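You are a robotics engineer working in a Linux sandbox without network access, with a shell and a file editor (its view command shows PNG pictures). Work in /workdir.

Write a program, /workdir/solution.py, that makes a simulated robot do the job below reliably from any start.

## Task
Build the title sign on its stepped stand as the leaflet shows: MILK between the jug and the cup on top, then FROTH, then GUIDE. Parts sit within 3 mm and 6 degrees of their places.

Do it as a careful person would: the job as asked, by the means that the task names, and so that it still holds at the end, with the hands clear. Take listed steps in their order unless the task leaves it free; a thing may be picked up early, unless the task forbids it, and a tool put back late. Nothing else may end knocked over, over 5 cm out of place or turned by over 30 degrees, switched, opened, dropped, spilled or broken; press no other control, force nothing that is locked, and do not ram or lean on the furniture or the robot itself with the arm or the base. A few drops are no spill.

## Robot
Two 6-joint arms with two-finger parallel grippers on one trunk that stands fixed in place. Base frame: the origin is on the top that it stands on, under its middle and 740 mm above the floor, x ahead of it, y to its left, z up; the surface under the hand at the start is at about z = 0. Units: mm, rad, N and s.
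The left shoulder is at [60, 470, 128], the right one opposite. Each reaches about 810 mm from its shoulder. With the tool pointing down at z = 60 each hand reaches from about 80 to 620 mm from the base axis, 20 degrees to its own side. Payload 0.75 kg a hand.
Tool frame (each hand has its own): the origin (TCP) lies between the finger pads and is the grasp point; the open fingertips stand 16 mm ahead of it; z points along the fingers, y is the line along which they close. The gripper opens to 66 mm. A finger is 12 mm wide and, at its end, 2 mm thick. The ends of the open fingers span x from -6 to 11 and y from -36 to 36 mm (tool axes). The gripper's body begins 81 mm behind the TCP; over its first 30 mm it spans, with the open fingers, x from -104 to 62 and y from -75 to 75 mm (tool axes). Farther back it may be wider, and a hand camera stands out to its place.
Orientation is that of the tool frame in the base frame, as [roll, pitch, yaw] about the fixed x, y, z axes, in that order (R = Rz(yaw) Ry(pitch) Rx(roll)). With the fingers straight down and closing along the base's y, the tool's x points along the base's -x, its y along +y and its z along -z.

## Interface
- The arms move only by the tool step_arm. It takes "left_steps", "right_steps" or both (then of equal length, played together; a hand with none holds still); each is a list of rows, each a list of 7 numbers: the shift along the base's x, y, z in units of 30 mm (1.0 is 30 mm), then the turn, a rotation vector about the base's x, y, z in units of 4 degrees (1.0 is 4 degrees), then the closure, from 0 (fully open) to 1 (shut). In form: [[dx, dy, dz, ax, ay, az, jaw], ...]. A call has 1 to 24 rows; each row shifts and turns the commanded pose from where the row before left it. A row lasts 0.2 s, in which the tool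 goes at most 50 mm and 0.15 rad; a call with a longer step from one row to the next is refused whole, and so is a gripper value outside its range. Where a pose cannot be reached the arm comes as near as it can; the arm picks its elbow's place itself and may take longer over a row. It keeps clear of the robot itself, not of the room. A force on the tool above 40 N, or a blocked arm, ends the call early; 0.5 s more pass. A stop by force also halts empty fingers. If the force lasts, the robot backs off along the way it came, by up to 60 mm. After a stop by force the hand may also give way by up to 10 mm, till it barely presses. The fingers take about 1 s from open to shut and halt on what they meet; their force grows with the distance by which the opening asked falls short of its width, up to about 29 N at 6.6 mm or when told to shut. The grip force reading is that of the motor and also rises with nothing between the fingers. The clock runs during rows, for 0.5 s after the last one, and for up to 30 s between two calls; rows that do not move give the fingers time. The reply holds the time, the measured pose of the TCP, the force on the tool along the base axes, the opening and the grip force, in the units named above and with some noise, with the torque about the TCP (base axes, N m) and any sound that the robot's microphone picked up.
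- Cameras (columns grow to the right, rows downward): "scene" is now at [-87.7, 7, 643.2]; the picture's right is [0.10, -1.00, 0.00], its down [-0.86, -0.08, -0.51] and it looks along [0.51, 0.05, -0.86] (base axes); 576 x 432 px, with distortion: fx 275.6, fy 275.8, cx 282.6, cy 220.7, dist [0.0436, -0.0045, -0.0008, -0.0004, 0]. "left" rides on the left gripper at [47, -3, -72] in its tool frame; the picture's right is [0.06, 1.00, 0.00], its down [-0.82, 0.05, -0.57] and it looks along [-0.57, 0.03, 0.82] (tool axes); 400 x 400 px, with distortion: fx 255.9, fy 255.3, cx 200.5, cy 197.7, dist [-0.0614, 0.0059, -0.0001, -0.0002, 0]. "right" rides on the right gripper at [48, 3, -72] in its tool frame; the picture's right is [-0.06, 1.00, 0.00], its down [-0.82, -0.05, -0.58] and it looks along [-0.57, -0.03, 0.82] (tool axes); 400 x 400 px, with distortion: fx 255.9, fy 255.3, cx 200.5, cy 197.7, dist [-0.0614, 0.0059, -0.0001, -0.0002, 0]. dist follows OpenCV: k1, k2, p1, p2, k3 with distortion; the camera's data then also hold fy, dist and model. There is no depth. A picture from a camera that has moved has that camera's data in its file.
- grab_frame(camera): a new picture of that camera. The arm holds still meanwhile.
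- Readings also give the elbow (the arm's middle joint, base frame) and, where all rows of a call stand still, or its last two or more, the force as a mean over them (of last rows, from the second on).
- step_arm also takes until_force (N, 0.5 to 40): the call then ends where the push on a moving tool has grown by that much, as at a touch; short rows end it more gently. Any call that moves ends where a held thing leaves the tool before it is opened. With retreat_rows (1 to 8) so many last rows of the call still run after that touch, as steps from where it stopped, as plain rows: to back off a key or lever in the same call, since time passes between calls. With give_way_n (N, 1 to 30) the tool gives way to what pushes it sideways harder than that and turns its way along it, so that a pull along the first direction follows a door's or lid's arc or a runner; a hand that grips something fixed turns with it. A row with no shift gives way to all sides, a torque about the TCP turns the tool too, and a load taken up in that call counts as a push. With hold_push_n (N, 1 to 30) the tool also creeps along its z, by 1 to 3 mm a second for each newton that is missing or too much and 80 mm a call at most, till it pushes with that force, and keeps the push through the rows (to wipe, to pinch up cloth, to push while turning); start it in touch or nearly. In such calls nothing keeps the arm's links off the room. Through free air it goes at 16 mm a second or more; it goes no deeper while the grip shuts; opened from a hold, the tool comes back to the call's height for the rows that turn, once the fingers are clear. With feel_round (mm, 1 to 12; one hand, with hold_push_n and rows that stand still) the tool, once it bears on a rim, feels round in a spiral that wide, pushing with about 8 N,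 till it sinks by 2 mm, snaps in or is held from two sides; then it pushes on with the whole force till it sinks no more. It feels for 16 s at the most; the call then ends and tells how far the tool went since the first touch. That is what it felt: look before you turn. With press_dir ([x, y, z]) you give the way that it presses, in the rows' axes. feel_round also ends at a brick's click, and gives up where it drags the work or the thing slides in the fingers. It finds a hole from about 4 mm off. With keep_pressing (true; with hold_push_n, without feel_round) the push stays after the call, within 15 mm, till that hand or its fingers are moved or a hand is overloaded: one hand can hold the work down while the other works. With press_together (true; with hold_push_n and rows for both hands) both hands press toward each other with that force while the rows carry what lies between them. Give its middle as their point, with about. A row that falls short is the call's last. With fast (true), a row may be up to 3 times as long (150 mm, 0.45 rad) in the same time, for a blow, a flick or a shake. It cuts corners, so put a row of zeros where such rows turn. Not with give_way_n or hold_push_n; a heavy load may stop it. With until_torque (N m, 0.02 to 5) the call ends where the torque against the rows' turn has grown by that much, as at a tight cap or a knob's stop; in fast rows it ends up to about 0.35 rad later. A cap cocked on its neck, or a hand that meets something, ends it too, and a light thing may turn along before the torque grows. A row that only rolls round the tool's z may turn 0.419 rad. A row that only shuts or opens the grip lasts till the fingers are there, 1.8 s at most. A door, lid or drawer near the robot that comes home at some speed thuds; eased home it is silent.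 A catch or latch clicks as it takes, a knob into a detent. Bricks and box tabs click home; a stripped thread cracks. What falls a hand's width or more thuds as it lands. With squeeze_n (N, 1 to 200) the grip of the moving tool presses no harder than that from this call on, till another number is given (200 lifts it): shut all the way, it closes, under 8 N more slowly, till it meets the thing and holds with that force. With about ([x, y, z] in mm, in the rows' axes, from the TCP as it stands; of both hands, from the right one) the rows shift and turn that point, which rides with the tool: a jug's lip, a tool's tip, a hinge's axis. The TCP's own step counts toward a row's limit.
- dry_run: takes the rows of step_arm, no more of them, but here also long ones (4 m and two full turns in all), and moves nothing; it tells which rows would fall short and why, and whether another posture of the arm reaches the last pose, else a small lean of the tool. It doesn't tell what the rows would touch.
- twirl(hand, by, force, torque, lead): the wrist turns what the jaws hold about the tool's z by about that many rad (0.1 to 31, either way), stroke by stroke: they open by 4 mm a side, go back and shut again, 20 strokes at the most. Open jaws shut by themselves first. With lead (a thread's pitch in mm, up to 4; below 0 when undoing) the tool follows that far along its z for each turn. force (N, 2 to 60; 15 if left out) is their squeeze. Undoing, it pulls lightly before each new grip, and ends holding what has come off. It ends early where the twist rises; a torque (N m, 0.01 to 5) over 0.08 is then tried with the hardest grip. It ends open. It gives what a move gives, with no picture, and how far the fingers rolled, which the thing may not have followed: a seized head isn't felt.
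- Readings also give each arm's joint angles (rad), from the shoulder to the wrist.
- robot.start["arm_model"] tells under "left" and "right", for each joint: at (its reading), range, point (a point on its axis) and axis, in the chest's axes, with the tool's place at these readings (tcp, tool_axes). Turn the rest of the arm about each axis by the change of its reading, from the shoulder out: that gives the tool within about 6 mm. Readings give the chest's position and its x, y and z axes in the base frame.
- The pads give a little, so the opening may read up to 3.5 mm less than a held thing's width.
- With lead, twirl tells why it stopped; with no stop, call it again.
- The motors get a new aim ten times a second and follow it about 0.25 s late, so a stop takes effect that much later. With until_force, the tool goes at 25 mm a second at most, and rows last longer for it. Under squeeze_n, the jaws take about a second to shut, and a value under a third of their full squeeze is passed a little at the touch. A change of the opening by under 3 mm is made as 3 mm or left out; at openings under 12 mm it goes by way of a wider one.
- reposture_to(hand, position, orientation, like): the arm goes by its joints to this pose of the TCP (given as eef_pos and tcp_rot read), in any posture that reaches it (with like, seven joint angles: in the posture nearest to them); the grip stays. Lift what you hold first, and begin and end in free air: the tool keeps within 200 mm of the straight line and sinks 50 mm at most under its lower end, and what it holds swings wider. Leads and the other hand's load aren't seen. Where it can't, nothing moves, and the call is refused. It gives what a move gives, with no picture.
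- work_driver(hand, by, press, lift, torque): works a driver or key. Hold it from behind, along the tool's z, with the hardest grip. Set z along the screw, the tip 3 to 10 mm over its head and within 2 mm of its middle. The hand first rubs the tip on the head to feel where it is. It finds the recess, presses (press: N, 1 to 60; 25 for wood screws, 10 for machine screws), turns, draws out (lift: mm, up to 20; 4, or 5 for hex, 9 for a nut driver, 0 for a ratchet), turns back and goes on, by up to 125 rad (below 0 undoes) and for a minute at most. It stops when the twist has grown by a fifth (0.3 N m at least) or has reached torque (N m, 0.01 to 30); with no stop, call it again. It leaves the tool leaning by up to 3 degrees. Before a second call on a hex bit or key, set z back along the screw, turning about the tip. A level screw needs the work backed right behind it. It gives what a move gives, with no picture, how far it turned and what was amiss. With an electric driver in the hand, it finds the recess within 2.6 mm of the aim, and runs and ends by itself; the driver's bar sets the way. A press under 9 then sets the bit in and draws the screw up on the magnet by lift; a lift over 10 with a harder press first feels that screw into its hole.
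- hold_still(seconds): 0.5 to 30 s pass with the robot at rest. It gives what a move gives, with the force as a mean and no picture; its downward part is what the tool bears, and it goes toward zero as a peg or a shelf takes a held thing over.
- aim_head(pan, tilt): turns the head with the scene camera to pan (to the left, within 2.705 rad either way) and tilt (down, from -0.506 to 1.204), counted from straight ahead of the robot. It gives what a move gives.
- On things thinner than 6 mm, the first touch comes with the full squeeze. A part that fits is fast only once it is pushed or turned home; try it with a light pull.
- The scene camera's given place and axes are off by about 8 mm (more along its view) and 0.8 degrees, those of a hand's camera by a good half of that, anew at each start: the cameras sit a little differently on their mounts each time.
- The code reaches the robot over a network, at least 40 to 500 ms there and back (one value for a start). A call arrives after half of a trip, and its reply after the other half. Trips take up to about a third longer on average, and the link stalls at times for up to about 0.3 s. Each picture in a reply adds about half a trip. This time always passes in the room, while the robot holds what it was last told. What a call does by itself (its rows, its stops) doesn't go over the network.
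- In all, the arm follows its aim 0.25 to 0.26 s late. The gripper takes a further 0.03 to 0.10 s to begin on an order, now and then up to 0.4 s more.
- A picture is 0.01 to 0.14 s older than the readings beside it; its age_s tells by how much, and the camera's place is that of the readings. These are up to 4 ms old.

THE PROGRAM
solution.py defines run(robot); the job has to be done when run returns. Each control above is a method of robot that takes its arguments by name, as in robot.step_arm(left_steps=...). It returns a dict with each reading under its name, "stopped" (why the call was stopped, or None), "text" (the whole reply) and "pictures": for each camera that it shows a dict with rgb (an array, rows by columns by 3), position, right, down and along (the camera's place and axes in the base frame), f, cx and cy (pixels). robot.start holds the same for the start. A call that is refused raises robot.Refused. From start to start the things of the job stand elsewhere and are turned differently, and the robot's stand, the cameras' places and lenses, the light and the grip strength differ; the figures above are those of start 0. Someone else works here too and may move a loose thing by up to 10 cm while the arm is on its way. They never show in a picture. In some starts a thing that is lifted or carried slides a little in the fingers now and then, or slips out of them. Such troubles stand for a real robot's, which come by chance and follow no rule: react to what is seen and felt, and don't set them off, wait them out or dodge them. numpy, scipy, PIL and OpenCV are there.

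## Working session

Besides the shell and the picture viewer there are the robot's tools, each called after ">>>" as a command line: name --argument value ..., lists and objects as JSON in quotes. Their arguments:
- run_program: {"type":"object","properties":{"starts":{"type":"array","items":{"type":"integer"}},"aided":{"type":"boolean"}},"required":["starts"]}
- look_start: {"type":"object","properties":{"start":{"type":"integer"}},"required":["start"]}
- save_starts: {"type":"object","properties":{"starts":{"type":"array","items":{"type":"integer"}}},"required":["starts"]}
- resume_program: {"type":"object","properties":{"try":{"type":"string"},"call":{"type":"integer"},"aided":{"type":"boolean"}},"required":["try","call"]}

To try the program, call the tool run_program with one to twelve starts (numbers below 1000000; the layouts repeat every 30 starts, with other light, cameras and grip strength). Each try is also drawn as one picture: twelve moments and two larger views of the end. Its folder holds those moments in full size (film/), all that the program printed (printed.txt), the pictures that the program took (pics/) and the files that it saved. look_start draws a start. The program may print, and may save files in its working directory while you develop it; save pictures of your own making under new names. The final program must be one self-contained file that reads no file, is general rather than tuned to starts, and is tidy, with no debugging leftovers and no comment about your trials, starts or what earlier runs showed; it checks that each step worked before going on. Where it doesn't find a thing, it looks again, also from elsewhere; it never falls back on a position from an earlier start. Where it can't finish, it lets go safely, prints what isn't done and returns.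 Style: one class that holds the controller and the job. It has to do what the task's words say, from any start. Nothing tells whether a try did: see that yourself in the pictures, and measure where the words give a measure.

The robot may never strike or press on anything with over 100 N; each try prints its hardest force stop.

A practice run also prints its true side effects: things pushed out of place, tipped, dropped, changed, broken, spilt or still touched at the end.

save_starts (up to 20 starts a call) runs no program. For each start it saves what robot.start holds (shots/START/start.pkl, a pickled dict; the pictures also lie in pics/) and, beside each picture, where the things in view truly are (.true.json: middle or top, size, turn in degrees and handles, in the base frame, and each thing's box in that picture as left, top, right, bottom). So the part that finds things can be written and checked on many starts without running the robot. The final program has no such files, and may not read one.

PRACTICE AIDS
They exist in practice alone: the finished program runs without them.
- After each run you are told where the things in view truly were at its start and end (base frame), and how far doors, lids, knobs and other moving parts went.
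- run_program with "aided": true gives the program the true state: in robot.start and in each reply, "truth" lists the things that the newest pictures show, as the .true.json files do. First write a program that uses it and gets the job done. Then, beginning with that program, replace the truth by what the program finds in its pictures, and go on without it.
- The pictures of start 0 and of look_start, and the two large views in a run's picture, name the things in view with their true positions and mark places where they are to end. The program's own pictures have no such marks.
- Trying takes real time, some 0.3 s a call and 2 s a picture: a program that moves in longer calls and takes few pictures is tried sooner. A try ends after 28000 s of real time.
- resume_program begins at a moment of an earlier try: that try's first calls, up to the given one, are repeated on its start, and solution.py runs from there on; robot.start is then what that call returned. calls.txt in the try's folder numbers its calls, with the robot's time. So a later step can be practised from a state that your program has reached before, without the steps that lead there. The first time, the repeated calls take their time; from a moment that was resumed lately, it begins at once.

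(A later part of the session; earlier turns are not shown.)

```bash
cd /workdir && cat src/e_arm.py src/f_plan.py
```

```text
# ---------------------------------------------------------------- arm geometry

SIDES = {'left': 1, 'right': -1}
UPPER_ARM, FOREARM, HAND = np.array([60.0, 0, 300]), 300.0, 200.0
TOOL_AXES = np.array([[0, 0, 1], [0, 1, 0], [-1, 0, 0.0]])
JOINT_LOW = np.array([-1.2, -1.4, 0.1, -2.2, 0.2, -2.98])
JOINT_HIGH = np.array([2.4, 1.18, 3.0, 2.2, 2.14, 2.98])
FULL_OPENING, FINGERTIP = 66.0, np.array([3.0, 0, 16])
DOWN = turn(y=180)
MOST_TRIM = 0.05


def shoulder(side):
    return np.array([60.0, 470.0 * side, 128.1])


def chain(side, joints):
    """The tool's pose, and each joint's axis and a point on it."""
    place, axes, ways, points = shoulder(side), np.eye(3), [], []
    links = (((0, 0, -side), 0, (0, 0, 0)), ((0, 1, 0), 0, UPPER_ARM),
             ((0, 1, 0), -np.pi / 2, (0, 0, 0)), ((-side, 0, 0), 0, (FOREARM, 0, 0)),
             ((0, 1, 0), 0, (0, 0, 0)), ((-side, 0, 0), 0, (HAND, 0, 0)))
    for angle, (way, offset, link) in zip(joints, links):
        ways.append(axes @ way)
        points.append(place)
        axes = axes @ rot(np.multiply(way, angle + offset))
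        place = place + axes @ link
    return frame(place, axes @ TOOL_AXES), np.array(ways), np.array(points)


def joints_for(side, pose):
    """Elbow-up joint angles for a tool pose; None if it is too far off."""
    wrist = pose[:3, 3] - HAND * pose[:3, 2] - shoulder(side)
    upper, reach = norm(UPPER_ARM), norm(wrist)
    if not 60 < reach < upper + FOREARM - 0.5:
        return None
    swing = np.arctan2(wrist[1], wrist[0])
    slope = np.arctan2(np.hypot(*wrist[:2]), wrist[2])
    upper_slope = slope - np.arccos((upper ** 2 + reach ** 2 - FOREARM ** 2) / (2 * upper * reach))
    fore_slope = slope + np.arccos((FOREARM ** 2 + reach ** 2 - upper ** 2) / (2 * FOREARM * reach))
    lift = upper_slope - np.arctan2(UPPER_ARM[0], UPPER_ARM[2])
    own = (rot((0, 0, swing)) @ rot((0, fore_slope - np.pi / 2, 0))).T @ pose[:3, :3] @ TOOL_AXES.T
    return np.array([-side * swing, lift, fore_slope - lift, -side * np.arctan2(own[1, 0], -own[2, 0]),
                     np.arccos(np.clip(own[0, 0], -1, 1)), -side * np.arctan2(own[0, 1], own[0, 2])])


# An arm's errors: joint offsets, then nudges of the tool and of the arm's base.
ARM_DOUBT = np.r_[np.array([1.5, 1, 1, 3, 2, 2]) * DEG, [1.5] * 3, [0.4 * DEG] * 3,
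                  [3.5] * 3, [0.4 * DEG] * 3]


def mountings(side, errors):
    """The true base and tool, each relative to the one that the readings assume."""
    root = frame(shoulder(side))
    return nudge(root, errors[12:]) @ inv(root), nudge(np.eye(4), errors[6:12])


def error_rates(side, joints, at):
    """How a pose at the place `at`, carried by the tool, changes with the arm's errors."""
    tool, ways, points = chain(side, joints)
    columns = [np.c_[np.cross(ways, at - points), ways]]
    for axes, origin in ((tool[:3, :3].T, tool[:3, 3]), (np.eye(3), shoulder(side))):
        columns += [np.c_[axes, np.zeros((3, 3))], np.c_[np.cross(axes, at - origin), axes]]
    return np.vstack(columns).T


def joint_lag(side, joints):
    """How far each joint's command must lead it against the arm's weight, and against friction."""
    tool, ways, pivots = chain(side, joints)
    load = (np.cross(UP, apply(tool, (0, 0, -110)) - pivots) * ways).sum(1) / 1e5
    return (load * (0, -4, -2.9, -9.3, -4.8, 0),
            np.abs(load) * (0, 2.5, 2.2, 0, 0, 0) + np.array([1.5, 2, 0.1, 2.5, 3.3, 2.4]) / 1e3)


def box_points(low, high, spacing):
    axes = [np.linspace(a, b, max(2, int(np.ceil((b - a) / spacing)) + 1)) for a, b in zip(low, high)]
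    points = lattice(*axes)
    return points[((points == low) | (points == high)).any(1)]


def finger_points():
    rows = []
    for back in (0, 5, 10, 16, 23, 31, 38, 46, 55, 64):
        low, high = -2 - 0.365 * back, np.interp(back, (0, 31, 46, 64), (8.3, 14.3, 20, 28))
        outer = np.interp(back, (0, 31, 46, 64), (2.5, 15.4, 21, 26))
        rows.append(lattice(np.linspace(low, high, 2 + int(back / 15)), (0.093 * back, outer), (16 - back,)))
    return np.vstack(rows + [box_points((-28, 8, -81), (28, 30, -58), 16)])


FINGER_POINTS = finger_points()
HAND_POINTS = np.vstack([box_points(*box) for box in (
    ((-21, -79, -114), (21, 79, -77), 15), ((-29, -45, -114), (29, 45, -77), 20),
    ((35, -21, -104), (66, 21, -65), 14), ((-108, -27, -144), (-30, 27, -86), 18),
    ((-43, -43, -235), (43, 43, -111), 28))])


def hand_points(opening):
    finger = FINGER_POINTS + (0, opening / 2, 0)
    return np.vstack([finger, finger * (1, -1, 1), HAND_POINTS])


def robot_parts():
    """The camera's pole and the arms' bases."""
    parts = [obstacle(np.eye(4), ((-48, -48, 0), (48, 48, 25)), ((-50, -25, 0), (25, 25, 130)),
                      ((-95, -25, 130), (0, 25, 330)), ((-170, -40, 330), (-40, 40, 700)))]
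    for side in SIDES.values():
        parts.append(obstacle(shift(*shoulder(side)[:2]), *[
            ((-x, -y, 0), (x, y, 170)) for x, y in ((78, 25), (68, 48), (48, 68), (25, 78))]))
    return parts


def back_wall(leaflet):
    """The wall behind the leaflet's riser, and the other leaflets that stand along it."""
    return obstacle(shift(x=leaflet.pose[0, 3]), ((190, -1500, 0), (900, 1500, 1500)),
                    ((-35, 590, 0), (190, 1500, 400)), ((-35, -1500, 0), (190, -590, 400)))


def arm_outlines(side, joints):
    """Sets of points whose hulls cover an arm's base, its links and its hand."""
    tool, _, pivots = chain(side, joints)
    cube = lattice(*[(-50, 50)] * 3)
    return [lattice((-190, 110), (-110, 110), (0, 30)) + pivots[0] * (1, 1, 0),
            apply(tool, lattice((-110, 70), (-80, 80), (-200, 20)))] + [
        np.vstack([a + cube, b + cube]) for a, b in zip([pivots[0] * (1, 1, 0), *pivots[1:4]], pivots[1:5])]


def clearance(points, things):
    """The least distance from the points to the things' boxes; negative inside one."""
    least = 100.0
    for thing in things:
        local = apply(inv(thing.pose), points)
        local = local[((local > thing.shape.low - least) & (local < thing.shape.high + least)).all(1)]
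        if len(local):
            low, high = thing.shape.boxes[:, 0, None], thing.shape.boxes[:, 1, None]
            beyond = np.maximum(low - local, local - high)
            distance = norm(np.maximum(beyond, 0), axis=2) + np.minimum(beyond.max(2), 0)
            least = min(least, distance.min())
            if least < -2:
                break
    return least


# ---------------------------------------------------------------- grips

OPEN_TO_TAKE, OPEN_TO_LEAVE = 16, 8
UNUSUAL, REGRIP_COST = 12, 12


def is_rail(thing):
    return thing.kind.startswith('rail')


def face_grip(x, z, facing, lean):
    """The tool in a part's frame: fingertips at (x, z), camera and lean toward `facing` x."""
    return shift(x, 0, z) @ turn(z=90 + 90 * facing) @ turn(y=180 - lean) @ frame(-FINGERTIP)


def make_grip(pose, cost, width, facing=0, roll=0, play=OPEN_TO_TAKE, rough=False):
    """With a roll the hand comes in aslant, and the part tips to meet the pads as they shut."""
    pivot = shift(z=24 if width == THICK else 8)
    entry = pivot @ turn(x=roll) @ inv(pivot) @ pose
    return Record(pose=pose, entry=entry, width=width, facing=facing, play=min(play, FULL_OPENING - width),
                  rough=rough, cost=cost + roll ** 2 / 14 + (OPEN_TO_TAKE - play) * 1.5)


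def face_grips(kind):
    """Grips on a piece's two faces, with the pads well on the material."""
    glyph = SHAPES[kind].prisms[0]
    pad = lattice(steps(4, 2) + FINGERTIP[0], [0], FINGERTIP[2] - np.array([0.5, 2, 4, 6, 9]))
    grips = []
    for facing, lean in product((1, -1), (-45, -20, -10, 0, 10, 20, 30, 38, 50, 62)):
        options = []
        for x, depth in product(steps(12, 2), (7, 10, 13, 16, 19, 22)):
            pose = face_grip(x, glyph.high[1] - depth, facing, lean)
            bare = [1 - inside(glyph, apply(pose, pad)[:, [0, 2]] + (0, slide)).mean() for slide in (0, 5, 10)]
            cost = np.dot(bare, (8, 2, 1)) + abs(x - 4 * facing) / 10 + abs(depth - 19) / 6
            options.append((cost + (lean / 25) ** 2 - min(lean, 0) / 5 + UNUSUAL * (lean > 45), x, depth, pose))
        chosen = []
        for cost, x, depth, pose in sorted(options, key=lambda item: item[0]):
            if len(chosen) < 4 and all(np.hypot(x - a, depth - b) > 7 for a, b in chosen):
                grips += [make_grip(pose, cost, THICK, facing, roll)
                          for roll in ((0,) if chosen else (0, 7, -7, 14, -14))]
                chosen.append((x, depth))
        cost, _, _, pose = min((option for option in options if option[2] == 7), key=lambda item: item[0])
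        grips += [make_grip(pose, cost, THICK, facing, roll, OPEN_TO_LEAVE) for roll in (0, 7, -7)]
    return grips


def edge_grips(kind):
    """Grips across a piece's width or height, from all round, where two edges stand opposite."""
    points, grips = SHAPES[kind].points, []
    for axes in (np.eye(4), turn(y=90)):
        across, _, along = apply(inv(axes), points).T
        chosen = []
        for spot in np.r_[FOOT / 2, np.arange(along.max() - 4, along.min() + 3, -1)]:
            near, wide = (across[np.abs(along - spot) < reach] for reach in (2, 5))
            if np.ptp(wide) > np.ptp(near) + 0.6 or any(abs(spot - other) < 14 for other in chosen):
                continue
            chosen.append(spot)
            width = np.ptp(near)
            for lean, way in product(range(-180, 180, 15), (90, -90)):
                place = near.min() + width / 2, -2.5 * np.sin(lean * DEG) ** 3, spot - 2.5 * np.cos(lean * DEG)
                pose = axes @ frame(place) @ turn(x=-lean) @ turn(z=way) @ DOWN @ frame(-FINGERTIP)
                x, y, back = (apply(inv(pose), points) - FINGERTIP).T * [[1], [1], [-1]]
                if np.abs(y[(back > -2) & (np.abs(x) < 7 + 0.37 * back)]).max() < width / 2 + 1:
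                    cost = UNUSUAL + 2 * (len(chosen) > 1) + abs(width - 34) / 4
                    grips += [make_grip(pose, cost, width, play=play) for play in (OPEN_TO_TAKE, OPEN_TO_LEAVE)]
    return grips


def rough_grips(part):
    """Grips that only enclose a piece as it now rests; it turns to suit the pads as they shut."""
    centre, grips = shift(z=part.shape.high[2] / 2), []
    for yaw, roll, lean in product(range(0, 360, 10), steps(30, 7.5), steps(50, 10)):
        axes = frame(axes=part.pose[:3, :3].T) @ turn(z=yaw) @ turn(x=roll) @ turn(y=lean) @ DOWN
        askew = (np.arccos(np.abs(axes[:3, 1]).clip(0, 1)) / DEG / (22, 36, 22)).min()
        for depth in (4, -5) if askew < 1 else ():
            pose = centre @ axes @ shift(z=depth) @ frame(-FINGERTIP)
            x, y, z = (apply(inv(pose), part.shape.points) - FINGERTIP).T
            between = y[(z < 2) & (np.abs(x) < 7 - 0.37 * z)]
            if z.min() < -8 and len(between) and np.ptp(between) < FULL_OPENING - OPEN_TO_LEAVE:
                grips.append(make_grip(pose @ shift(y=(between.min() + between.max()) / 2),
                                       2 * UNUSUAL + 10 * askew ** 2 - depth / 3, np.ptp(between),
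                                       play=OPEN_TO_LEAVE, rough=True))
    return grips


@lru_cache(maxsize=None)
def grips_for(kind):
    if kind in GLYPHS:
        return face_grips(kind) + edge_grips(kind)
    return [make_grip(face_grip(facing * offset, 5 + 2 * (play < OPEN_TO_TAKE), facing, lean),
                      (offset / 30) ** 2 + (lean / 22) ** 2, 28, facing, roll, play)
            for facing, offset, lean in product((1, -1), (-60, -20, 0, 20, 40, 60, 90), (0, 10, 20, 30, 40))
            for roll, play in ((0, OPEN_TO_TAKE), (0, OPEN_TO_LEAVE), (12, OPEN_TO_LEAVE), (-12, OPEN_TO_LEAVE))]


def stands_up(grip):
    """Whether the grip is on the foot's ends and suits both a lying and a standing piece."""
    return grip.cost < UNUSUAL + 1 and not grip.facing and abs(grip.pose[2, 2] + 0.7) < 0.1


def rests_of(part):
    return (np.eye(4),) if is_rail(part) else RESTS


def approach(grip, pose):
    """The side from which the hand comes to a part at this pose, and to which it leaves."""
    _, closing, fingers = (pose @ grip.pose)[:3, :3].T
    return unit(UP - closing * closing[2]) if grip.facing else -fingers


# A seat is a row and a slot in it; the slot None stands for the row's rail.
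SEATS = [(row, None) for row in (2, 1, 0)] + [
    (row, slot) for row, kinds in enumerate(ROWS)
    for slot in sorted(range(len(kinds)), key=lambda i: abs(slot_x(i, len(kinds))))]


def kind_for(seat):
    row, slot = seat
    return 'rail%d' % len(ROWS[row]) if slot is None else ROWS[row][slot]


def tipped(facing, angle):
    """A piece tipped about the front corner of its tab on the `facing` side."""
    corner = shift(9 * facing, -4, -TAB)
    return corner @ turn(x=angle, y=facing * angle) @ inv(corner)


def circle(radius):
    return [(radius * np.cos(angle), radius * np.sin(angle)) for angle in np.arange(9) * np.pi / 4]
```

```bash
cd /workdir && cat src/g_core.py
```

```text
# A step that could not be done as planned; the job looks again and goes on.
Setback = RuntimeError
SEEN = 0.5
CREEP = (0.3, 0.3, 0.12), (0.04, 0.04, 0.1)


class SignBuilder:
    """Holds the map of the table, drives both arms and does the job."""

    def __init__(self, robot):
        self.robot = robot
        self.covariance = np.zeros((0, 0))
        self.things = []
        self.obstacles = robot_parts()
        self.clutter = np.zeros((len(GRID_X), len(GRID_Y)))
        self.placed, self.hints, self.bad_spots, self.failures = {}, [], [], Counter()
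        self.mishap = False
        self.arms = [self.make_arm(name) for name in SIDES]
        self.head = Record(errors=np.zeros(6), state=self.new_state(spread(np.eye(4), (6, 6, 10), 0.7)))

    def make_arm(self, name):
        start = self.robot.start
        arm = Record(name=name, side=SIDES[name], errors=np.zeros(len(ARM_DOUBT)),
                     state=self.new_state(np.diag(ARM_DOUBT ** 2)), local=np.eye(4), trim=np.zeros(6),
                     lead=np.zeros(6), held=None, hold=None, grip=None, parked=False, pressed=False,
                     unsure=False)
        self.read(arm, start)
        arm.command = arm.joints + 0.8 * joint_lag(arm.side, arm.joints)[0]
        arm.aim, arm.opening = arm.joints, arm.width
        view = make_view(start['pictures'][name])
        arm.mount = camera_mount(view, inv(chain(arm.side, arm.joints)[0]) @ view.pose, arm.width)
        return arm

    # ------------------------------------------------------------ the map

    def new_state(self, covariance):
        """Adds unknowns to the joint estimate; returns their indices."""
        count = len(self.covariance)
        self.covariance = np.pad(self.covariance, (0, len(covariance)))
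        self.covariance[count:, count:] = covariance
        return np.arange(count, len(self.covariance))

    def put_on_map(self, thing, pose, place, angle, parent=None):
        """Notes where a thing is, give or take `place` mm and `angle` degrees."""
        self.carry(thing, pose)
        thing.pose, thing.parent = pose, parent
        if thing.state is None:
            thing.state = self.new_state(np.eye(6))
        self.covariance[thing.state] = self.covariance[:, thing.state] = 0
        self.loosen(thing, place, angle)
        if not among(thing, self.things):
            self.things.append(thing)
        return thing

    def take_off_map(self, thing):
        gone = self.family(thing)
        self.things = [other for other in self.things if not among(other, gone)]
        self.placed = {seat: part for seat, part in self.placed.items() if not among(part, gone)}

    def loosen(self, thing, place, angle):
        """Allows for a slide and a turn; single numbers mean on a level."""
        level_axes = np.isscalar(place)
        self.covariance[np.ix_(thing.state, thing.state)] += spread(
            np.eye(4) if level_axes else thing.pose, (place, place, 0.05) if level_axes else place,
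            (0.02, 0.02, angle) if level_axes else angle)

    def family(self, thing):
        return [other for other in self.things if among(thing, ancestry(other))]

    def carry(self, thing, pose):
        """Moves a thing on the map, with all that rides on it."""
        motion = pose @ inv(thing.pose)
        for member in self.family(thing):
            member.pose = motion @ member.pose

    def all_of(self, *kinds):
        return [thing for thing in self.things if thing.kind in kinds]

    @property
    def stand(self):
        return self.all_of('stand')[0]

    def missing(self, kinds):
        """Those of the job's things of these kinds that are not on the map."""
        return [kind for kind in kinds for _ in range(INVENTORY[kind] - len(self.all_of(kind)))]

    def refine(self, view, things, lead=None, guesses=(), needed=0.4):
        """Fits things to a picture; if they match, updates the map and the calibration.

        Guesses for the pose of `lead` (a thing or the view) are tried as well.
        """
        movers = [view]
        for thing in things:
            movers += [link for link in ancestry(thing) if not among(link, movers)]
        links = np.zeros((6 * len(movers), len(self.covariance)))
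        links[:6, view.state] = view.rates
        for number, thing in enumerate(movers[1:], 1):
            links[6 * number:6 * number + 6, thing.state] = np.eye(6)
        prior = links @ self.covariance @ links.T
        prior[:6, :6] += view.jitter
        blockers = self.things + view.riders
        saved = [(item, item.pose) for item in [view] + blockers]

        def trial(subjects, reaches, start):
            nudges, posterior = fit(view, subjects, blockers, movers, prior, reaches, start)
            scores, counts = agreement(view, subjects, blockers)
            for item, pose in saved:
                item.pose = pose
            surprise = nudges @ np.linalg.solve(prior, nudges)
            return Record(nudges=nudges, posterior=posterior, scores=scores, surprise=surprise,
                          score=scores @ counts / (counts.sum() + 5),
                          evidence=(scores - 0.3) @ counts - surprise / 4)

        trials = [trial(things, reaches, None) for reaches in ((3, 2, 2), (8, 5, 3, 2))]
        for guess in guesses:
            start = np.concatenate([gap(guess, lead.pose) * (mover is lead) for mover in movers])
            trials.append(trial(things, (6, 4, 3, 2), start))
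        best = max(trials, key=lambda result: result.evidence)
        matching = [thing for thing, score in zip(things, best.scores) if score > 0.3]
        if 0 < len(matching) < len(things):
            best = trial(matching, (3, 2), best.nudges)
        if best.score < needed or best.surprise > 80 + 5 * len(movers):
            return False
        gain = self.covariance @ links.T @ inv(prior)
        self.covariance -= gain @ (prior - best.posterior) @ gain.T
        self.covariance = (self.covariance + self.covariance.T) / 2
        change = gain @ best.nudges
        for thing in sorted(self.things, key=lambda t: -len(list(ancestry(t)))):
            self.carry(thing, nudge(thing.pose, change[thing.state]))
        for body in self.arms + [self.head]:
            body.errors = body.errors + change[body.state]
        seen_from = nudge(view.pose, best.nudges[:6])
        for rider in view.riders:
            rider.pose = seen_from @ inv(view.pose) @ rider.pose
        view.pose = seen_from
        if view.arm is not None:
            view.arm.local = np.eye(4)
            view.arm.local = view.pose @ inv(self.tool(view.arm) @ view.arm.mount)
        return True

    # ------------------------------------------------------------ looking

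    def snap(self, arm):
        """A picture from a hand's camera, posed by the calibrated readings."""
        view = make_view(self.robot.grab_frame(camera=arm.name)['pictures'][arm.name])
        self.covariance[arm.state, arm.state] += (0.01 * ARM_DOUBT) ** 2
        arm.local = np.eye(4)
        view.pose = self.tool(arm) @ arm.mount
        view.arm, view.state, view.riders = arm, arm.state, []
        view.rates = error_rates(arm.side, arm.joints + arm.errors[:6], view.pose[:3, 3])
        view.jitter = spread(view.pose, 0.6, 0.2)
        mask_fingers(view, arm.mount, arm.width + bool(arm.held))
        if arm.held:
            arm.held.pose, arm.held.parent = self.tool(arm) @ arm.hold, view
            view.riders.append(arm.held)
        return view

    def head_view(self, pan, tilt):
        self.robot.aim_head(pan=pan, tilt=tilt)
        view = make_view(self.robot.grab_frame(camera='scene')['pictures']['scene'])
        view.pose = view.pose @ nudge(np.eye(4), self.head.errors)
        view.arm, view.state, view.riders = None, self.head.state, []
        view.rates, view.jitter = np.kron(np.eye(2), view.pose[:3, :3]), spread(view.pose, 1.5, 0.15)
        for arm in self.arms:
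            for outline in arm_outlines(arm.side, arm.joints):
                mask_hull(view, outline)
        self.absorb(view)
        return view

    def look(self, arm):
        """Takes a picture with a hand's camera and brings the map up to date."""
        view = self.snap(arm)
        self.absorb(view)
        if arm.held and not arm.unsure and self.track_held(view) < 0.25:
            arm.unsure = True
            raise Setback('the part in the hand cannot be made out')
        return view

    def absorb(self, view):
        things = self.showing(view)
        if things:
            for thing in things:
                self.loosen(thing, *CREEP)
            doubt = view.rates @ self.covariance[np.ix_(view.state, view.state)] @ view.rates.T
            span = 3 * view.focal[0] * np.sqrt(np.trace(doubt[3:, 3:]) + np.trace(doubt[:3, :3]) / 250 ** 2)
            self.refine(view, things, view, camera_guesses(view, things, min(span, 40)) if span > 9 else ())

    def showing(self, view, least=12):
        """The things of which the view should show enough to judge them."""
        if not self.things:
            return []
        edges = visible_edges(view, self.things, self.things + view.riders)
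        counts = np.bincount(edges.owner, minlength=len(self.things))
        return [thing for thing, count in zip(self.things, counts)
                if count >= least and (view.arm is None or thing.kind != 'leaflet')]

    def score(self, view, *things):
        scores, counts = agreement(view, things, self.things + view.riders)
        return scores @ counts / (counts.sum() + 5)

    def confirm(self, view, thing):
        """Whether the view shows the thing where the map has it, or so near that it can be put right."""
        root = list(ancestry(thing))[-1]
        family = [root] + [member for member in self.family(root) if member is not root]
        judged, needed = (family, SEEN - 0.12) if root.kind == 'stand' and thing.kind not in GLYPHS else ([thing], SEEN)
        if self.score(view, *judged) < SEEN + 0.1:
            others = [other for other in self.things + view.riders if not among(other, family)]
            swing = min(15, 900 / root.shape.radius)
            poses = [nudge(root.pose, np.r_[0, 0, 0, UP * yaw * DEG]) for yaw in steps(swing, swing / 5)]
            self.loosen(root, 4, swing / 3)
            self.refine(view, self.showing(view) or [thing], root,
                        pose_guesses(view, family, others, poses, level_slides(12, 1)))
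        return not self.correct_by_slots(view, root) and self.score(view, *judged) > needed

    def correct_by_slots(self, view, root):
        """Puts a rail or rack right that the map has whole slots off; tells whether it was."""
        pitch = RACK_PITCH if root.kind == 'rack' else SLOT_PITCH * is_rail(root)
        poses, scores = [root.pose @ shift(x=count * pitch) for count in (0, 1, -1, 2, -2) if pitch], []
        for pose in poses:
            self.carry(root, pose)
            scores.append(self.score(view, *self.family(root)) + 0.06 * (not scores))
        if poses:
            self.carry(root, poses[np.argmax(scores)])
        return bool(poses) and np.argmax(scores) > 0

    def track_held(self, view):
        """Fits the held part, which may have slid down or swung between the pads; returns the score."""
        arm = view.arm
        part, tool = arm.held, view.pose @ inv(arm.mount)
        expected, pad, closing = tool @ arm.hold, tool @ frame(FINGERTIP - (0, 0, 4)), tool[:3, 1]
        lever = np.eye(6)
        lever[:3, 3:] = np.cross((expected - pad)[:3, 3], np.eye(3))
        doubt = lever @ spread(tool, (0.7, 0.5, 0.7), (1, 1.5, 1)) @ lever.T
        down, swing = -unit(UP - closing * closing[2]), 10 if arm.pressed else 3
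        angles = np.outer((2, 4, 7, 10, 14, 18) if is_rail(part) else (4, 8, 12, 16, 20), (1, -1)).flat
        best = Record(evidence=-np.inf)
        for drop, angle in [*product((0, 2, 4, 6, 8, 10, 13, -3), [0]), *product((0, 4), angles)]:
            part.pose = frame(drop * down) @ pad @ turn(y=angle) @ inv(pad) @ expected
            fit(view, [part], self.things + [part], [part], doubt, (3, 2, 2))
            (score,), (count,) = agreement(view, [part], self.things + [part])
            moved = gap(part.pose @ inv(expected) @ pad, pad)
            sunk, aside = moved[:3] @ down, moved[:3] @ np.cross(down, closing)
            oddness = norm([sunk / (5 if sunk > 0 else 1.5), aside / 1.5, moved[3:] @ closing / DEG / swing])
            evidence = (score - 0.15) * count - 3 * (oddness + bool(drop or angle))
            if evidence > best.evidence:
                best = Record(evidence=evidence, score=score * count / (count + 5), pose=part.pose)
        part.pose, arm.hold, arm.pressed = best.pose, inv(tool) @ best.pose, False
        return best.score

    def vantage(self, target, distance=190, azimuth=None, slope=50, arms=None, either_side=False, lowest=85):
        """An arm and a tool pose from which its camera sees the target, as nearly as asked as can be."""
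        options, arms = [], arms or [arm for arm in self.arms if not arm.held]
        for arm, yaw, dip, range_ in product(arms, range(-180, 180, 15), (42, 50, 60, 70, 82),
                                             (distance, distance + 60, distance + 140)):
            eye = target - range_ * (turn(z=yaw) @ turn(y=dip))[:3, 0]
            pose = frame(eye) @ turn(z=yaw) @ turn(y=105 + dip) @ frame(-arm.mount[:3, 3])
            joints = self.joints(arm, pose)
            if joints is None or joints[2] < 0.6:
                continue
            period = 180 if either_side else 360
            off = 0 if azimuth is None else abs((yaw - azimuth + period / 2) % period - period / 2)
            cost = (off / 25) ** 2 + ((dip - slope) / 18) ** 2 + (range_ - distance) / 50
            options.append((cost + 0.4 * np.abs(joints - arm.joints).sum(), arm, pose, eye, joints))
        probes = target + lattice((-8, 8), (-8, 8), (-8, 10))
        options.sort(key=lambda option: option[0])
        for most_hidden in (0, 4, 8):
            for _, arm, pose, eye, joints in options:
                covers = [t for t in self.things if clearance(target[None], [t]) > 8]
                if hidden(eye, probes, covers).sum() <= most_hidden and self.room(arm, joints).min() > 25 \
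                        and self.swept(arm, joints)[:, 2].min() > lowest:
                    return arm, pose
        raise Setback('no place to look from')

    def look_at(self, target, *wishes, **more_wishes):
        arm, pose = self.vantage(target, *wishes, **more_wishes)
        arm.opening = FULL_OPENING
        self.travel(arm, pose, 25)
        return self.look(arm)

    # ------------------------------------------------------------ moving

    def read(self, arm, reply):
        axes = Rotation.from_euler('xyz', reply[arm.name + '_tcp_rot']).as_matrix()
        joints = joints_for(arm.side, frame(reply[arm.name + '_eef_pos'], axes))
        coarse = np.delete(reply[arm.name + '_joint angles'], 2)
        arm.joints = joints if joints is not None and np.abs(joints - coarse).max() < 0.05 else coarse
        arm.width = reply[arm.name + '_grip_width']

    def tool(self, arm, joints=None):
        """Where the tool truly is at these readings (by default the present ones)."""
        base, hand = mountings(arm.side, arm.errors)
        joints = arm.joints if joints is None else joints
        return arm.local @ base @ chain(arm.side, joints + arm.errors[:6])[0] @ hand

    def joints(self, arm, pose):
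        """The readings at which the tool truly has this pose; None if out of reach."""
        base, hand = mountings(arm.side, arm.errors)
        joints = joints_for(arm.side, inv(arm.local @ base) @ pose @ inv(hand))
        if joints is None:
            return None
        joints = joints - arm.errors[:6]
        return joints if ((joints > JOINT_LOW) & (joints < JOINT_HIGH)).all() else None

    def rows(self, arm, commands):
        poses = [chain(arm.side, joints)[0] for joints in [arm.command] + commands]
        closure = float(np.clip(1 - arm.opening / FULL_OPENING, 0, 1))
        return [(gap(b, a) / np.repeat((30, 4 * DEG), 3)).tolist() + [closure]
                for a, b in zip(poses, poses[1:])]

    def send(self, arm, commands):
        """Plays joint commands, one a row, and watches for stops and for a lost part."""
        arm.parked = False
        for first in range(0, len(commands), 24):
            batch = commands[first:first + 24]
            reply = self.robot.step_arm(**{arm.name + '_steps': self.rows(arm, batch)})
            arm.command = batch[-1]
            for each in self.arms:
                self.read(each, reply)
            if reply['stopped']:
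                arm.command = arm.aim = arm.joints
            if arm.held and arm.width < THICK - 5:
                self.lose(arm.held, apply(self.tool(arm) @ arm.hold, arm.held.shape.middle))
                arm.held = None
                raise Setback('the part slipped out of the fingers')
            if reply['stopped']:
                raise Setback('the arm was stopped: ' + reply['stopped'])

    def follow(self, arm, path, pace=45.0, free=True):
        """Goes through joint waypoints at `pace` mm a row, allowing for sag and friction.

        In free air, what the arm still misses by is learned as a trim for the next short move.
        """
        commands, before, last = [arm.command], arm.joints, arm.joints if free else arm.aim
        if np.abs(path[-1] - before).sum() > 0.8:
            arm.trim = np.zeros(6)
        for joints in path:
            (sag, band), way = joint_lag(arm.side, joints), joints - last
            lead = np.where(np.abs(way) > 1.5e-3, np.sign(way), arm.lead)
            if pace < 20 and (lead != arm.lead).any():
                commands.append(commands[-1] + band * (lead - arm.lead))
            start, end = commands[-1], joints + sag + arm.trim + band * lead
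            samples = [chain(arm.side, q)[0]
                       for q in np.linspace(start, end, 2 + int(np.abs(end - start).sum() * 3))]
            strides = np.max([apart(a, b) for a, b in zip(samples, samples[1:])], 0) * (len(samples) - 1)
            count = int(max(strides[0] / pace, strides[1] / (pace / 6))) + 1
            commands += list(np.linspace(start, end, count + 1)[1:])
            last, arm.lead = joints, lead
        arm.aim, arm.pressed = last, arm.pressed or not free
        self.send(arm, commands[1:] + [commands[-1]] * (pace > 20))
        if free:
            lag = arm.command - arm.joints - sag
            if np.abs(lag).max() > 3 * MOST_TRIM:
                raise Setback('the arm fell short')
            moved = (np.abs(way) > 2e-3) & (np.abs(arm.joints - before) > 2e-3)
            trim = np.where(moved, lag - band * arm.lead, np.clip(arm.trim, lag - band, lag + band))
            arm.trim = trim.clip(-MOST_TRIM, MOST_TRIM)
            arm.lead = ((lag - arm.trim) / band).clip(-1, 1)

    def glide(self, arm, poses, pace=12.0, free=True):
        """Takes the tool through poses along straight lines."""
        path, last = [], self.tool(arm, None if free else arm.aim)
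        for pose in poses:
            step = gap(pose, last)
            count = int(norm(step[:3]) / 25) + 1
            path += [self.joints(arm, nudge(last, step * (k + 1) / count)) for k in range(count)]
            last = pose
        if any(joints is None for joints in path):
            raise Setback('out of reach')
        self.follow(arm, path, pace, free)

    def settle(self, arm, pose, tolerance, point=FINGERTIP, tries=4):
        """Brings a point of the tool to rest within `tolerance`, and twice that in height."""
        before = np.zeros(3)
        for attempt in range(tries + 1):
            miss = apply(self.tool(arm), point) - apply(pose, point)
            if norm(before) > 6 and miss @ before > 0.75 * before @ before:
                raise Setback('something is in the way of the hand')
            if attempt == tries or norm(miss * (1, 1, 0.5)) < tolerance and apart(self.tool(arm), pose)[1] < 1:
                return miss
            self.glide(arm, [pose])
            before = miss

    def set_jaws(self, arm, opening):
        arm.opening = opening
        self.send(arm, [arm.command])

    def swept(self, arm, joints):
        """Points on the hand, the forearm and what the hand holds."""
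        tool, (_, _, pivots) = self.tool(arm, joints), chain(arm.side, joints)
        points = [apply(tool, hand_points(max(arm.width, arm.opening))),
                  np.linspace(pivots[2], pivots[4], 8) - (0, 0, 40)]
        if arm.held:
            points.append(apply(tool @ arm.hold, box_points(arm.held.shape.low, arm.held.shape.high, 12)))
        return np.vstack(points)

    def space(self, points, but=()):
        """How far the points keep from the things on the map, and from the table and its clutter."""
        things = [thing for thing in self.things + self.obstacles if not among(thing, but)]
        return np.array([clearance(points, things), (points[:, 2] - 0.7 * cell_values(self.clutter, points)).min()])

    def room(self, arm, joints):
        return self.space(self.swept(arm, joints))

    def raised(self, arm, joints, height, pull=0):
        """The posture with the tool higher up and drawn in, leaning toward the shoulder if it must."""
        pose = self.tool(arm, joints)
        inward = unit((shoulder(arm.side) - pose[:3, 3]) * (1, 1, 0))
        for lean in range(0, 44, 2):
            step = np.r_[inward * (pull + 6 * max(0, lean - 24)) + (0, 0, height),
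                         np.cross((0, 0, 1), inward) * lean * DEG]
            found = self.joints(arm, nudge(pose, step))
            if found is not None and found[2] > min(0.6, joints[2]):
                return found
        return None

    def rise(self, arm, height):
        above = self.raised(arm, arm.joints, height) if height and arm.joints[2] > 0.3 else None
        if above is not None:
            self.follow(arm, [above], 12)

    def bend(self, arm):
        """Draws a nearly straight arm in by its joints, since along a line its elbow could flip."""
        joints = self.raised(arm, arm.joints, 30, 60)
        if joints is None:
            raise Setback('the arm cannot be drawn in')
        pose = chain(arm.side, joints)[0]
        self.read(arm, self.robot.reposture_to(
            hand=arm.name, position=pose[:3, 3].tolist(), like=np.insert(joints, 2, 0).tolist(),
            orientation=Rotation.from_matrix(pose[:3, :3]).as_euler('xyz').tolist()))
        arm.command, arm.aim = joints, arm.joints

    def route(self, arm, goal):
        """Joint waypoints to the goal that keep clear of everything on the map."""
        start, best = arm.joints, Record(lack=np.inf, danger=np.inf)
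        rooms = np.array([self.room(arm, joints) for joints in (start, goal)])
        ends = np.array([self.tool(arm, joints)[:3, 3] for joints in (start, goal)])
        hanging = ends[0, 2] - self.swept(arm, start)[:, 2].min()
        floor = 80 + hanging if norm(ends[0] - ends[1]) > 100 else 0
        for pull, rise in product((0, 80, -60, 160), (0, 25, 50, 90, 140, 200)):
            top = max(*ends[:, 2], floor) + rise
            path = [self.raised(arm, joints, top - end[2], pull) for joints, end in zip((start, goal), ends)]
            if any(joints is None for joints in path):
                continue
            path, lack, danger = [start] + path + [goal], 0.0, 0.0
            samples = [np.linspace(a, b, 2 + int(np.abs(b - a) @ (22, 20, 20, 10, 10, 6)))[1:]
                       for a, b in zip(path, path[1:])]
            for joints in np.vstack(samples):
                away, room = norm(self.tool(arm, joints)[:3, 3] - ends, axis=1), self.room(arm, joints)
                wanted = (rooms - 3 + 0.25 * away[:, None]).min(0).clip(None, 25)
                wanted[1] = min(wanted[1], *rooms[away < 250, 1] - 3, 25)
                lack, danger = max(lack, *wanted - room), max(danger, *np.minimum(wanted - 4, 8) - room)
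                if (danger, lack) > (best.danger, best.lack):
                    break
            if (danger, lack) < (best.danger, best.lack):
                best = Record(lack=lack, danger=danger, path=path[1:])
            if lack == 0:
                break
        if best.danger > 5:
            raise Setback('no clear way')
        return best.path

    def travel(self, arm, pose, pace=45.0, make_way=True):
        """Takes the tool to a pose in free air, the other arm first making way."""
        if make_way:
            self.park(*[other for other in self.arms if other is not arm])
        if arm.joints[2] < 0.42:
            self.bend(arm)
        arm.local = np.eye(4)
        goal = self.joints(arm, pose)
        if goal is None:
            raise Setback('out of reach')
        path = self.route(arm, goal)
        path = [b for a, b in zip([arm.joints] + path, path) if np.abs(b - a).max() > 0.01] or [goal]
        self.follow(arm, path, pace)

    def park(self, *arms):
        for arm in arms:
            if not arm.parked:
                self.travel(arm, shift(230, 470 * arm.side, 300) @ DOWN, make_way=False)
                arm.parked = True
```

```bash
cd /workdir && cat src/h_survey.py src/i_plan.py
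```

```text
    # ------------------------------------------------------------ surveying

    def locate(self, view, kind):
        """Looks for a stand, rack or rail in a head view; returns the best match and its score."""
        paint, *size = FOOTPRINTS[kind]
        mask = paint_masks(view)[paint] & ~silhouettes(view, self.things)
        doubt, best = spread(np.eye(4), (8, 8, 0.3), (0.05, 0.05, 3)), (0.0, None)
        for pose in footprint_matches(view, mask, *size, 12):
            if not within_reach(pose[:3, 3]):
                continue
            results = []
            for rival in ('rail5', 'rail6') if paint == 'tan' else (kind,):
                thing = make_thing(rival, pose)
                guesses = pose_guesses(view, [thing], self.things, [pose @ turn(z=a) for a in steps(9, 1.5)],
                                       level_slides(40, 2.5), 3)
                results.append(best_fit(view, thing, self.things, guesses, doubt)[1:] + (rival,))
            score, pose, winner = max(results, key=lambda result: result[0])
            if winner == kind and score > best[0]:
                best = score, pose
            if best[0] > 0.6:
                break
        return best

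    def locate_leaflet(self, view):
        leaflet = make_thing('leaflet', level(*self.stand.pose[:2, 3] + (140, 0), 0, -90))
        guesses = pose_guesses(view, [leaflet], self.things, [leaflet.pose @ turn(z=a) for a in steps(16, 2)],
                               level_slides(130, 5))
        return best_fit(view, leaflet, self.things, guesses, spread(np.eye(4), (10, 10, 1), (0.05, 0.05, 3)))[1:]

    def update_fixtures(self, view):
        """Adds the large things that a head view shows, and follows those that were moved."""
        for thing in self.showing(view, 60):
            before = self.score(view, thing)
            if thing.kind in FOOTPRINTS and thing.parent is None and before < SEEN + 0.2 * is_rail(thing):
                everything = self.things
                self.things = [t for t in everything if not among(thing, ancestry(t))]
                score, pose = self.locate(view, thing.kind)
                self.things = everything
                if score > max(LEAST_MATCH[thing.kind], before + 0.12):
                    pose = min((pose, pose @ turn(z=180)), key=lambda p: apart(p, thing.pose)[1])
                    self.put_on_map(thing, pose, 10, 3)
                    self.absorb(view)
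                elif is_rail(thing) and before < 0.33:
                    self.take_off_map(thing)
        for kind in self.missing(LEAST_MATCH):
            if kind != 'stand' and self.missing(['stand']):
                break
            score, pose = self.locate_leaflet(view) if kind == 'leaflet' else self.locate(view, kind)
            if score > LEAST_MATCH[kind]:
                self.put_on_map(make_thing(kind, pose), pose, (25, 25, 0.1), (0.03, 0.03, 3))
                self.absorb(view)

    def head_survey(self):
        """Looks over the table with the head, the arms out of the way; it aims anew while a large thing is missing."""
        self.park(*self.arms)
        views, aside = [], (0, 0.25, -0.25)[self.failures['survey'] % 3]
        for pan, tilt in HEAD_AIMS:
            views.append(self.head_view(pan + aside, tilt))
            self.update_fixtures(views[-1])
        self.failures['survey'] = self.failures['survey'] + 1 if self.missing(LEAST_MATCH) else 0
        for kind in self.missing(('stand', 'leaflet')):
            raise Setback('the %s is not in sight' % kind)
        self.update_clutter(views)
        return views

    def find_rails(self):
        """Surveys the table, and maps any rail that has fallen on to the stand or a rack."""
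        views = self.head_survey()
        for kind in self.missing(('rail6', 'rail5')):
            _, score, pose = max((fallen_rail(view, kind, self.things) for view in views), key=lambda match: match[0])
            if score > SEEN:
                rail = self.put_on_map(make_thing(kind, pose), pose, (10, 10, 10), (10, 3, 3))
                for aside in (-50, 50):
                    view = self.look_at(middle(rail), 240, heading(pose) + 90 + aside, 60, either_side=True)
                    self.confirm(view, rail)
                if self.score(view, rail) < SEEN:
                    self.take_off_map(rail)

    def update_clutter(self, views):
        heights = []
        for view in views:
            known = silhouettes(view, self.things, 5) | (view.mask > 0)
            heights.append(clutter_heights(view, known))
        self.clutter = np.max(heights, 0)
        self.clutter[norm(lattice(GRID_X, GRID_Y), axis=1).reshape(self.clutter.shape) < 70] = 0
        # Glass and thin things don't show, so the hands stay high out beyond the shoulders.
        self.clutter[np.ix_(GRID_X > 150, np.abs(GRID_Y) > 500)] += 260
        self.clutter = self.clutter.clip(0, 300)
        self.obstacles = robot_parts() + [back_wall(self.all_of('leaflet')[0])]

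    def calibrate(self, arm):
        """Looks at the stand from two sides, which tells how the arm's readings are off."""
        for aside in (-25, -80, -55):
            view = self.look_at(apply(self.stand.pose, (-50 * arm.side, -10, 60)), 250,
                                heading(self.stand.pose) + 90 + aside * arm.side, 55, [arm])
            if aside != -25 and self.score(view, self.stand) > SEEN:
                return
        raise Setback('the %s hand cannot make out the stand' % arm.name)

    def read_rack(self, view, rack):
        """Tells which of the missing pieces stand in a rack's free places."""
        kinds = self.missing(GLYPHS)
        seats = [rack.pose @ shift(x, y, RACK_HEIGHT) for x, y in RACK_SEATS]
        seats = [seat for seat in seats if all(apart(seat, t.pose)[0] > 15 for t in self.things)]
        evidence, fits, slides, found = np.zeros((len(seats), len(kinds))), {}, [], []
        for (i, seat), kind in product(enumerate(seats), set(kinds)):
            piece, turns = make_thing(kind, seat), (0,) if kind in SYMMETRIC else (0, 180)
            guesses = pose_guesses(view, [piece], self.things, [seat @ turn(z=yaw) for yaw in turns],
                                   level_slides(10, 1))
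            fits[i, kind] = best_fit(view, piece, self.things, guesses, spread(seat, *IN_RACK))
            evidence[i, [k == kind for k in kinds]] = max(fits[i, kind][0], 0)
        for i, k in zip(*linear_sum_assignment(evidence, maximize=True)):
            _, score, pose = fits[i, kinds[k]]
            if score > SEEN and evidence[i, k] > 0.85 * evidence[i].max():
                seat = seats[i] @ turn(z=180 * (apart(pose, seats[i])[1] > 90))
                found.append(self.put_on_map(make_thing(kinds[k], seat), seat, *IN_RACK, rack))
                slides.append((pose - seat)[:3, 3])
        if found:
            self.loosen(rack, 2, 1)
            self.refine(view, self.showing(view), rack, [frame(np.median(slides, 0)) @ rack.pose])
        for piece in found:
            if self.score(view, piece) < SEEN - 0.05:
                self.take_off_map(piece)

    def identify(self, view, lead):
        """What the patch of colour near a lead could be: missing pieces and poses, the likeliest first."""
        near = [s for s in sightings(view, self.things) if s.paint == lead.paint and norm(s.place - lead.place) < 90]
        sighting, found = max(near, key=lambda s: s.merit - norm(s.place - lead.place) / 60, default=None), []
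        for free in (False, True) if sighting else ():
            if free and (not self.mishap or found and found[0].score > 0.65):
                break
            for kind in set(self.missing(PAINTED[lead.paint])):
                piece = make_thing(kind, np.eye(4))
                for guess in (tumbled_guesses(view, piece, self.things, sighting.place) if free
                              else resting_guesses(view, piece, self.things, sighting.pixel)):
                    evidence, score, pose = best_fit(view, piece, self.things, [guess],
                                                     free_doubt(view, guess) if free else LOOSE)
                    if all(max(apart(pose, other.pose)) > 5 or other.kind != kind for other in found):
                        found.append(Record(evidence=evidence, score=score, pose=pose, kind=kind, free=free, view=view))
            found.sort(key=lambda match: -match.evidence)
        return found[:8]

    def map_piece(self, matches, views):
        """Maps the piece that suits all views best, if it suits each of them."""
        best = Record(evidence=15, piece=None)
        for match in matches:
            piece = make_thing(match.kind, match.pose)
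            evidence, scores = cross_fit(sorted(views, key=lambda view: view is not match.view), piece,
                                         self.things, match.free)
            evidence *= 0.85 if match.free else 1
            if evidence > best.evidence and scores.min() > SEEN - 0.12 and scores.max() > SEEN + 0.03:
                best = Record(evidence=evidence, piece=piece, doubt=((2, 2, 2), (3, 3, 3)) if match.free else (3, 4))
        if best.piece:
            self.put_on_map(best.piece, best.piece.pose, *best.doubt)
            self.absorb(views[-1])
        return best.piece

    def inspect(self, lead):
        """Looks at a lead from high up and, if it may be a piece, from near by; returns the views."""
        views = [self.look_at(lead.place, 250, slope=65, lowest=165)]
        matches = self.identify(views[0], lead)
        for aside in (45, -45):
            if not matches or matches[0].score < 0.4:
                break
            best = max(matches, key=lambda match: match.evidence)
            lead = Record(paint=lead.paint, place=apply(best.pose, PIECE_CENTRE))
            distance, lowest = (170, 85) if best.score > 0.55 else (230, 140)
            azimuth = np.arctan2(*(lead.place - views[0].pose[:3, 3])[1::-1]) / DEG + aside
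            views.append(self.look_at(lead.place, distance, azimuth, 55, lowest=lowest))
            matches += self.identify(views[-1], lead)
            if self.map_piece(matches, [views[0], views[-1]]):
                break
        return views

    def find_pieces(self):
        """Maps the missing pieces: in the racks, where the head sees them, or behind things."""
        for aside in (0, 20):
            for rack in self.all_of('rack'):
                if len(self.missing(PAINTED['white'])) > aside / 20:
                    view = self.look_at(middle(rack) + (0, 0, 25), 200, heading(rack.pose) + 90 + aside)
                    self.read_rack(view, rack)
                    if aside and self.score(view, *self.family(rack)) < 0.3:
                        self.take_off_map(rack)
        views, leads, tried, self.hints = self.head_survey(), self.hints, [], []
        unseen = np.array([p for p in lattice(GRID_X[::6], GRID_Y[::6], [25])
                           if within_reach(p) and abs(p[1]) < 560
                           and clearance(p[None], self.things + self.obstacles) > 5])
        unseen = unseen[cell_values(self.clutter, unseen) < 60]
        for _ in range(16):
            if not self.missing(GLYPHS):
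                break
            for view in views:
                leads += sightings(view, self.things)
                in_view = in_sight(view, *project(view, unseen), 15)
                unseen = unseen[~in_view | hidden(view.pose[:3, 3], unseen, self.things)]
            leads = [lead for lead in leads if self.missing(PAINTED[lead.paint])
                     and clearance(lead.place[None], self.obstacles) > -20
                     and all(norm(lead.place - old.place) > 35 or lead.paint != old.paint for old in tried)
                     and all(norm((lead.place - middle(t))[:2]) > (10 if self.mishap else 25)
                             for t in self.all_of(*PAINTED[lead.paint]))]
            leads.sort(key=lambda lead: norm(lead.place - middle(self.stand)) / 500 - lead.merit)
            views = []
            try:
                if leads and (leads[0].merit - norm(leads[0].place - middle(self.stand)) / 500 > 0.7
                              or not len(unseen)):
                    tried.append(leads[0])
                    views = self.inspect(leads[0])
                elif len(unseen):
                    crowd = (norm(unseen[:, None] - unseen, axis=2) < 90).sum(1).clip(0, 12)
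                    spot = unseen[(norm(unseen - middle(self.stand), axis=1) - 15 * crowd).argmin()]
                    unseen = unseen[norm(unseen - spot, axis=1) > 30]
                    views = [self.look_at(spot, 280, slope=65, lowest=180)]
                else:
                    break
            except Setback as setback:
                print('While searching:', setback)
        if tried:
            self.head_survey()

    # ------------------------------------------------------------ planning

    def seat_poses(self, seat):
        """The poses that a part may have in a seat; a rail may lie either way round."""
        row, slot = seat
        if slot is None:
            return [self.stand.pose @ shift(0, *STEP_SEATS[row]) @ turn(z=yaw) for yaw in (0, 180)]
        rail = self.placed[row, None]
        reversed_ = rail.pose[:3, 0] @ self.stand.pose[:3, 0] < 0
        return [rail.pose @ turn(z=180 * reversed_) @ shift(slot_x(slot, len(ROWS[row])), 0, RAIL_HEIGHT)]

    def reach_cost(self, arm, *tools):
        """How awkward these tool poses are for the arm; infinite if one is out of reach."""
        cost = 0.0
        for tool in tools:
            joints = self.joints(arm, tool)
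            behind_pole = tool[0, 3] < 110 and tool[1, 3] * arm.side < 0
            if joints is None or behind_pole or joints[2] < 0.45 \
                    or min(*joints - JOINT_LOW, *JOINT_HIGH - joints) < 0.05:
                return np.inf
            cramped = 200 - norm((tool[:3, 3] - shoulder(arm.side))[:2])
            cost = max(cost, 25 * max(0, 1 - joints[2]) ** 2 + 8 * max(0, abs(joints[5]) - 2.6)
                       + max(0, cramped) / 6 + 20 * max(0, 0.45 - joints[4]))
        return cost

    def crowding_cost(self, tool, width, play, way, but):
        """How near the hand comes to other things, its fingers shut and open, and on its way in."""
        shut, wide = (apply(tool, hand_points(width + extra)) for extra in (0, play))
        if way[2] < 0.98:
            wide = np.vstack([wide, wide + 20 * way, wide + 45 * way])
        room, clutter = self.space(wide, but)
        room = min(room, wide[:, 2].min())
        if room < -1:
            return np.inf
        return max(0, 5 - room) ** 2 / 2 + max(0, 1 - self.space(shut, but)[0]) + max(0, -clutter) / 2

    def resting_cost(self, arm, grip, part, pose):
        """The cost of a grip on a part that rests at this pose."""
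        tool, way = pose @ (grip.entry if pose is part.pose else grip.pose), approach(grip, pose)
        if tool[2, 2] > -0.3 or way[2] < 0.45:
            return np.inf
        cost = self.reach_cost(arm, tool, shift(z=45) @ tool, frame(45 * way) @ tool)
        if cost < np.inf:
            cost += self.crowding_cost(tool, grip.width, grip.play, way, [part]) + 6 * (1 - way[2])
        if cost < 30 and norm((tool[:3, 3] - shoulder(arm.side))[:2]) < 200:
            rows = self.rows(arm, [self.joints(arm, tool)])
            cost += 40 * ('fall short' in self.robot.dry_run(**{arm.name + '_steps': rows})['text'])
        return cost

    def seating_cost(self, arm, grip, part, pose):
        if not grip.facing:
            return np.inf
        tool, rail = pose @ grip.pose, is_rail(part)
        hover = shift(z=40) @ pose @ tipped(grip.facing, 0 if rail else 5) @ grip.pose
        cost = self.reach_cost(arm, tool, shift(z=40) @ tool, hover)
        if cost < np.inf:
            cost += self.crowding_cost(tool, grip.width, OPEN_TO_LEAVE, UP, [part] + [self.stand] * rail)
        if rail and pose[2, 3] < STEP_SEATS[0][1] - 10:
            # A leaning hand's back finger would come down on the edge of the next step.
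            cost += 5 * max(0, np.arccos(-tool[2, 2].clip(-1, 1)) / DEG - 9)
        return cost

    def free_spots(self, part, rests):
        """Poses in which the part could rest on bare table, with the cost of being hemmed in."""
        others = [thing for thing in self.things + self.obstacles if thing is not part]
        outline, spots = box_points(part.shape.low, part.shape.high, 14), []
        for x, y, yaw, rest in product(range(110, 420, 35), steps(315, 35), range(0, 360, 30), rests):
            pose = level(x, y, 0, yaw) @ rest
            points = apply(pose, outline)
            if not cell_values(self.clutter, points).any():
                room = clearance(points, others)
                if room > 12:
                    tried = sum(norm(spot - (x, y)) < 60 for spot in self.bad_spots)
                    spots.append((max(0, 50 - room) / 10 + np.hypot(x - 220, y) / 200 + 10 * tried, pose))
        return sorted(spots, key=lambda spot: spot[0])

    def present_grip(self):
        """The grip of the hand that holds something, as it is by now."""
        return Record(**{**vars(self.holder.grip), 'pose': inv(self.holder.hold)})

    def ways(self, cost_of, choices, seat):
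        """The feasible ones of the (arm, grip, part, pose) choices, the cheapest first."""
        found = []
        for arm, grip, part, pose in choices:
            cost = grip.cost + cost_of(arm, grip, part, pose)
            cost += 2 * self.failures[seat, arm.name, grip.facing] + 5 * self.failures[seat, arm.name, id(grip.entry)]
            if cost < np.inf:
                found.append(Record(cost=cost, arm=arm, grip=grip, part=part, pose=pose))
        return sorted(found, key=lambda way: way.cost)

    def plan(self, seat):
        """The next move toward filling a seat, if there is one: straight there, or to a spot for a better grip."""
        every, holder, best = grips_for(kind_for(seat)), self.holder, Record(cost=np.inf)
        parts = [holder.held] if holder else self.spare(seat)
        for grips in ([grip for grip in every if grip.cost < UNUSUAL], every):
            if best.cost < 2.5 * REGRIP_COST:
                break
            if holder:
                starts = [Record(cost=0, arm=holder, grip=self.present_grip(), part=holder.held)]
                grips = grips + [starts[0].grip]
            else:
                starts = self.ways(self.resting_cost, [(arm, grip, part, part.pose) for arm, grip, part
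                                                       in product(self.arms, grips, parts)], seat)
            ends = self.ways(self.seating_cost, product(self.arms, grips, parts[:1], self.seat_poses(seat)), seat)
            for start, end in product(starts, ends):
                cost = start.cost + end.cost - end.grip.cost
                if start.arm is end.arm and start.grip is end.grip and cost < best.cost:
                    best = Record(cost=cost, start=start, goal=end.pose, final=True)
            best = self.best_spot(starts, ends, rests_of(parts[0])[:1], best)
        if best.cost > 5 * REGRIP_COST and not is_rail(parts[0]):
            uprighting = [Record(cost=2.5 * REGRIP_COST, arm=arm, grip=grip, part=parts[0])
                          for arm, grip in product(self.arms, every) if stands_up(grip)]
            best = self.best_spot(starts, uprighting, RESTS[1:], best)
        return best if best.cost < np.inf else None

    def best_spot(self, starts, ends, rests, best):
        """The cheapest move to the table from which one of the ends can follow, if it beats `best`."""
        def varied(ways):
            firsts = {}
            for way in ways:
                if any((rest @ way.grip.pose)[2, 2] < -0.45 for rest in rests):
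                    firsts.setdefault((way.arm.name, *way.grip.pose[:3, :3].round(1).flat), way)
            return list(firsts.values())[:8]

        def cheapest(ways, pose, limit):
            found = np.inf, None
            for way in ways:
                if way.cost < min(found[0], limit):
                    cost = way.cost + self.resting_cost(way.arm, way.grip, way.part, pose)
                    found = min(found, (cost, way), key=lambda item: item[0])
            return found

        starts, ends = varied(starts), varied(ends)
        if not starts or not ends or best.cost < REGRIP_COST + starts[0].cost + ends[0].cost:
            return best
        for cost, pose in self.free_spots(starts[0].part, rests)[:1000]:
            allowance = best.cost - REGRIP_COST - cost - 1
            if allowance < starts[0].cost + ends[0].cost:
                break
            first, start = cheapest(starts, pose, allowance - ends[0].cost)
            second = cheapest(ends, pose, allowance - first)[0] if first < np.inf else np.inf
            if first + second < allowance:
                best = Record(cost=REGRIP_COST + cost + first + second, start=start, goal=pose, final=False)
        return best
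```

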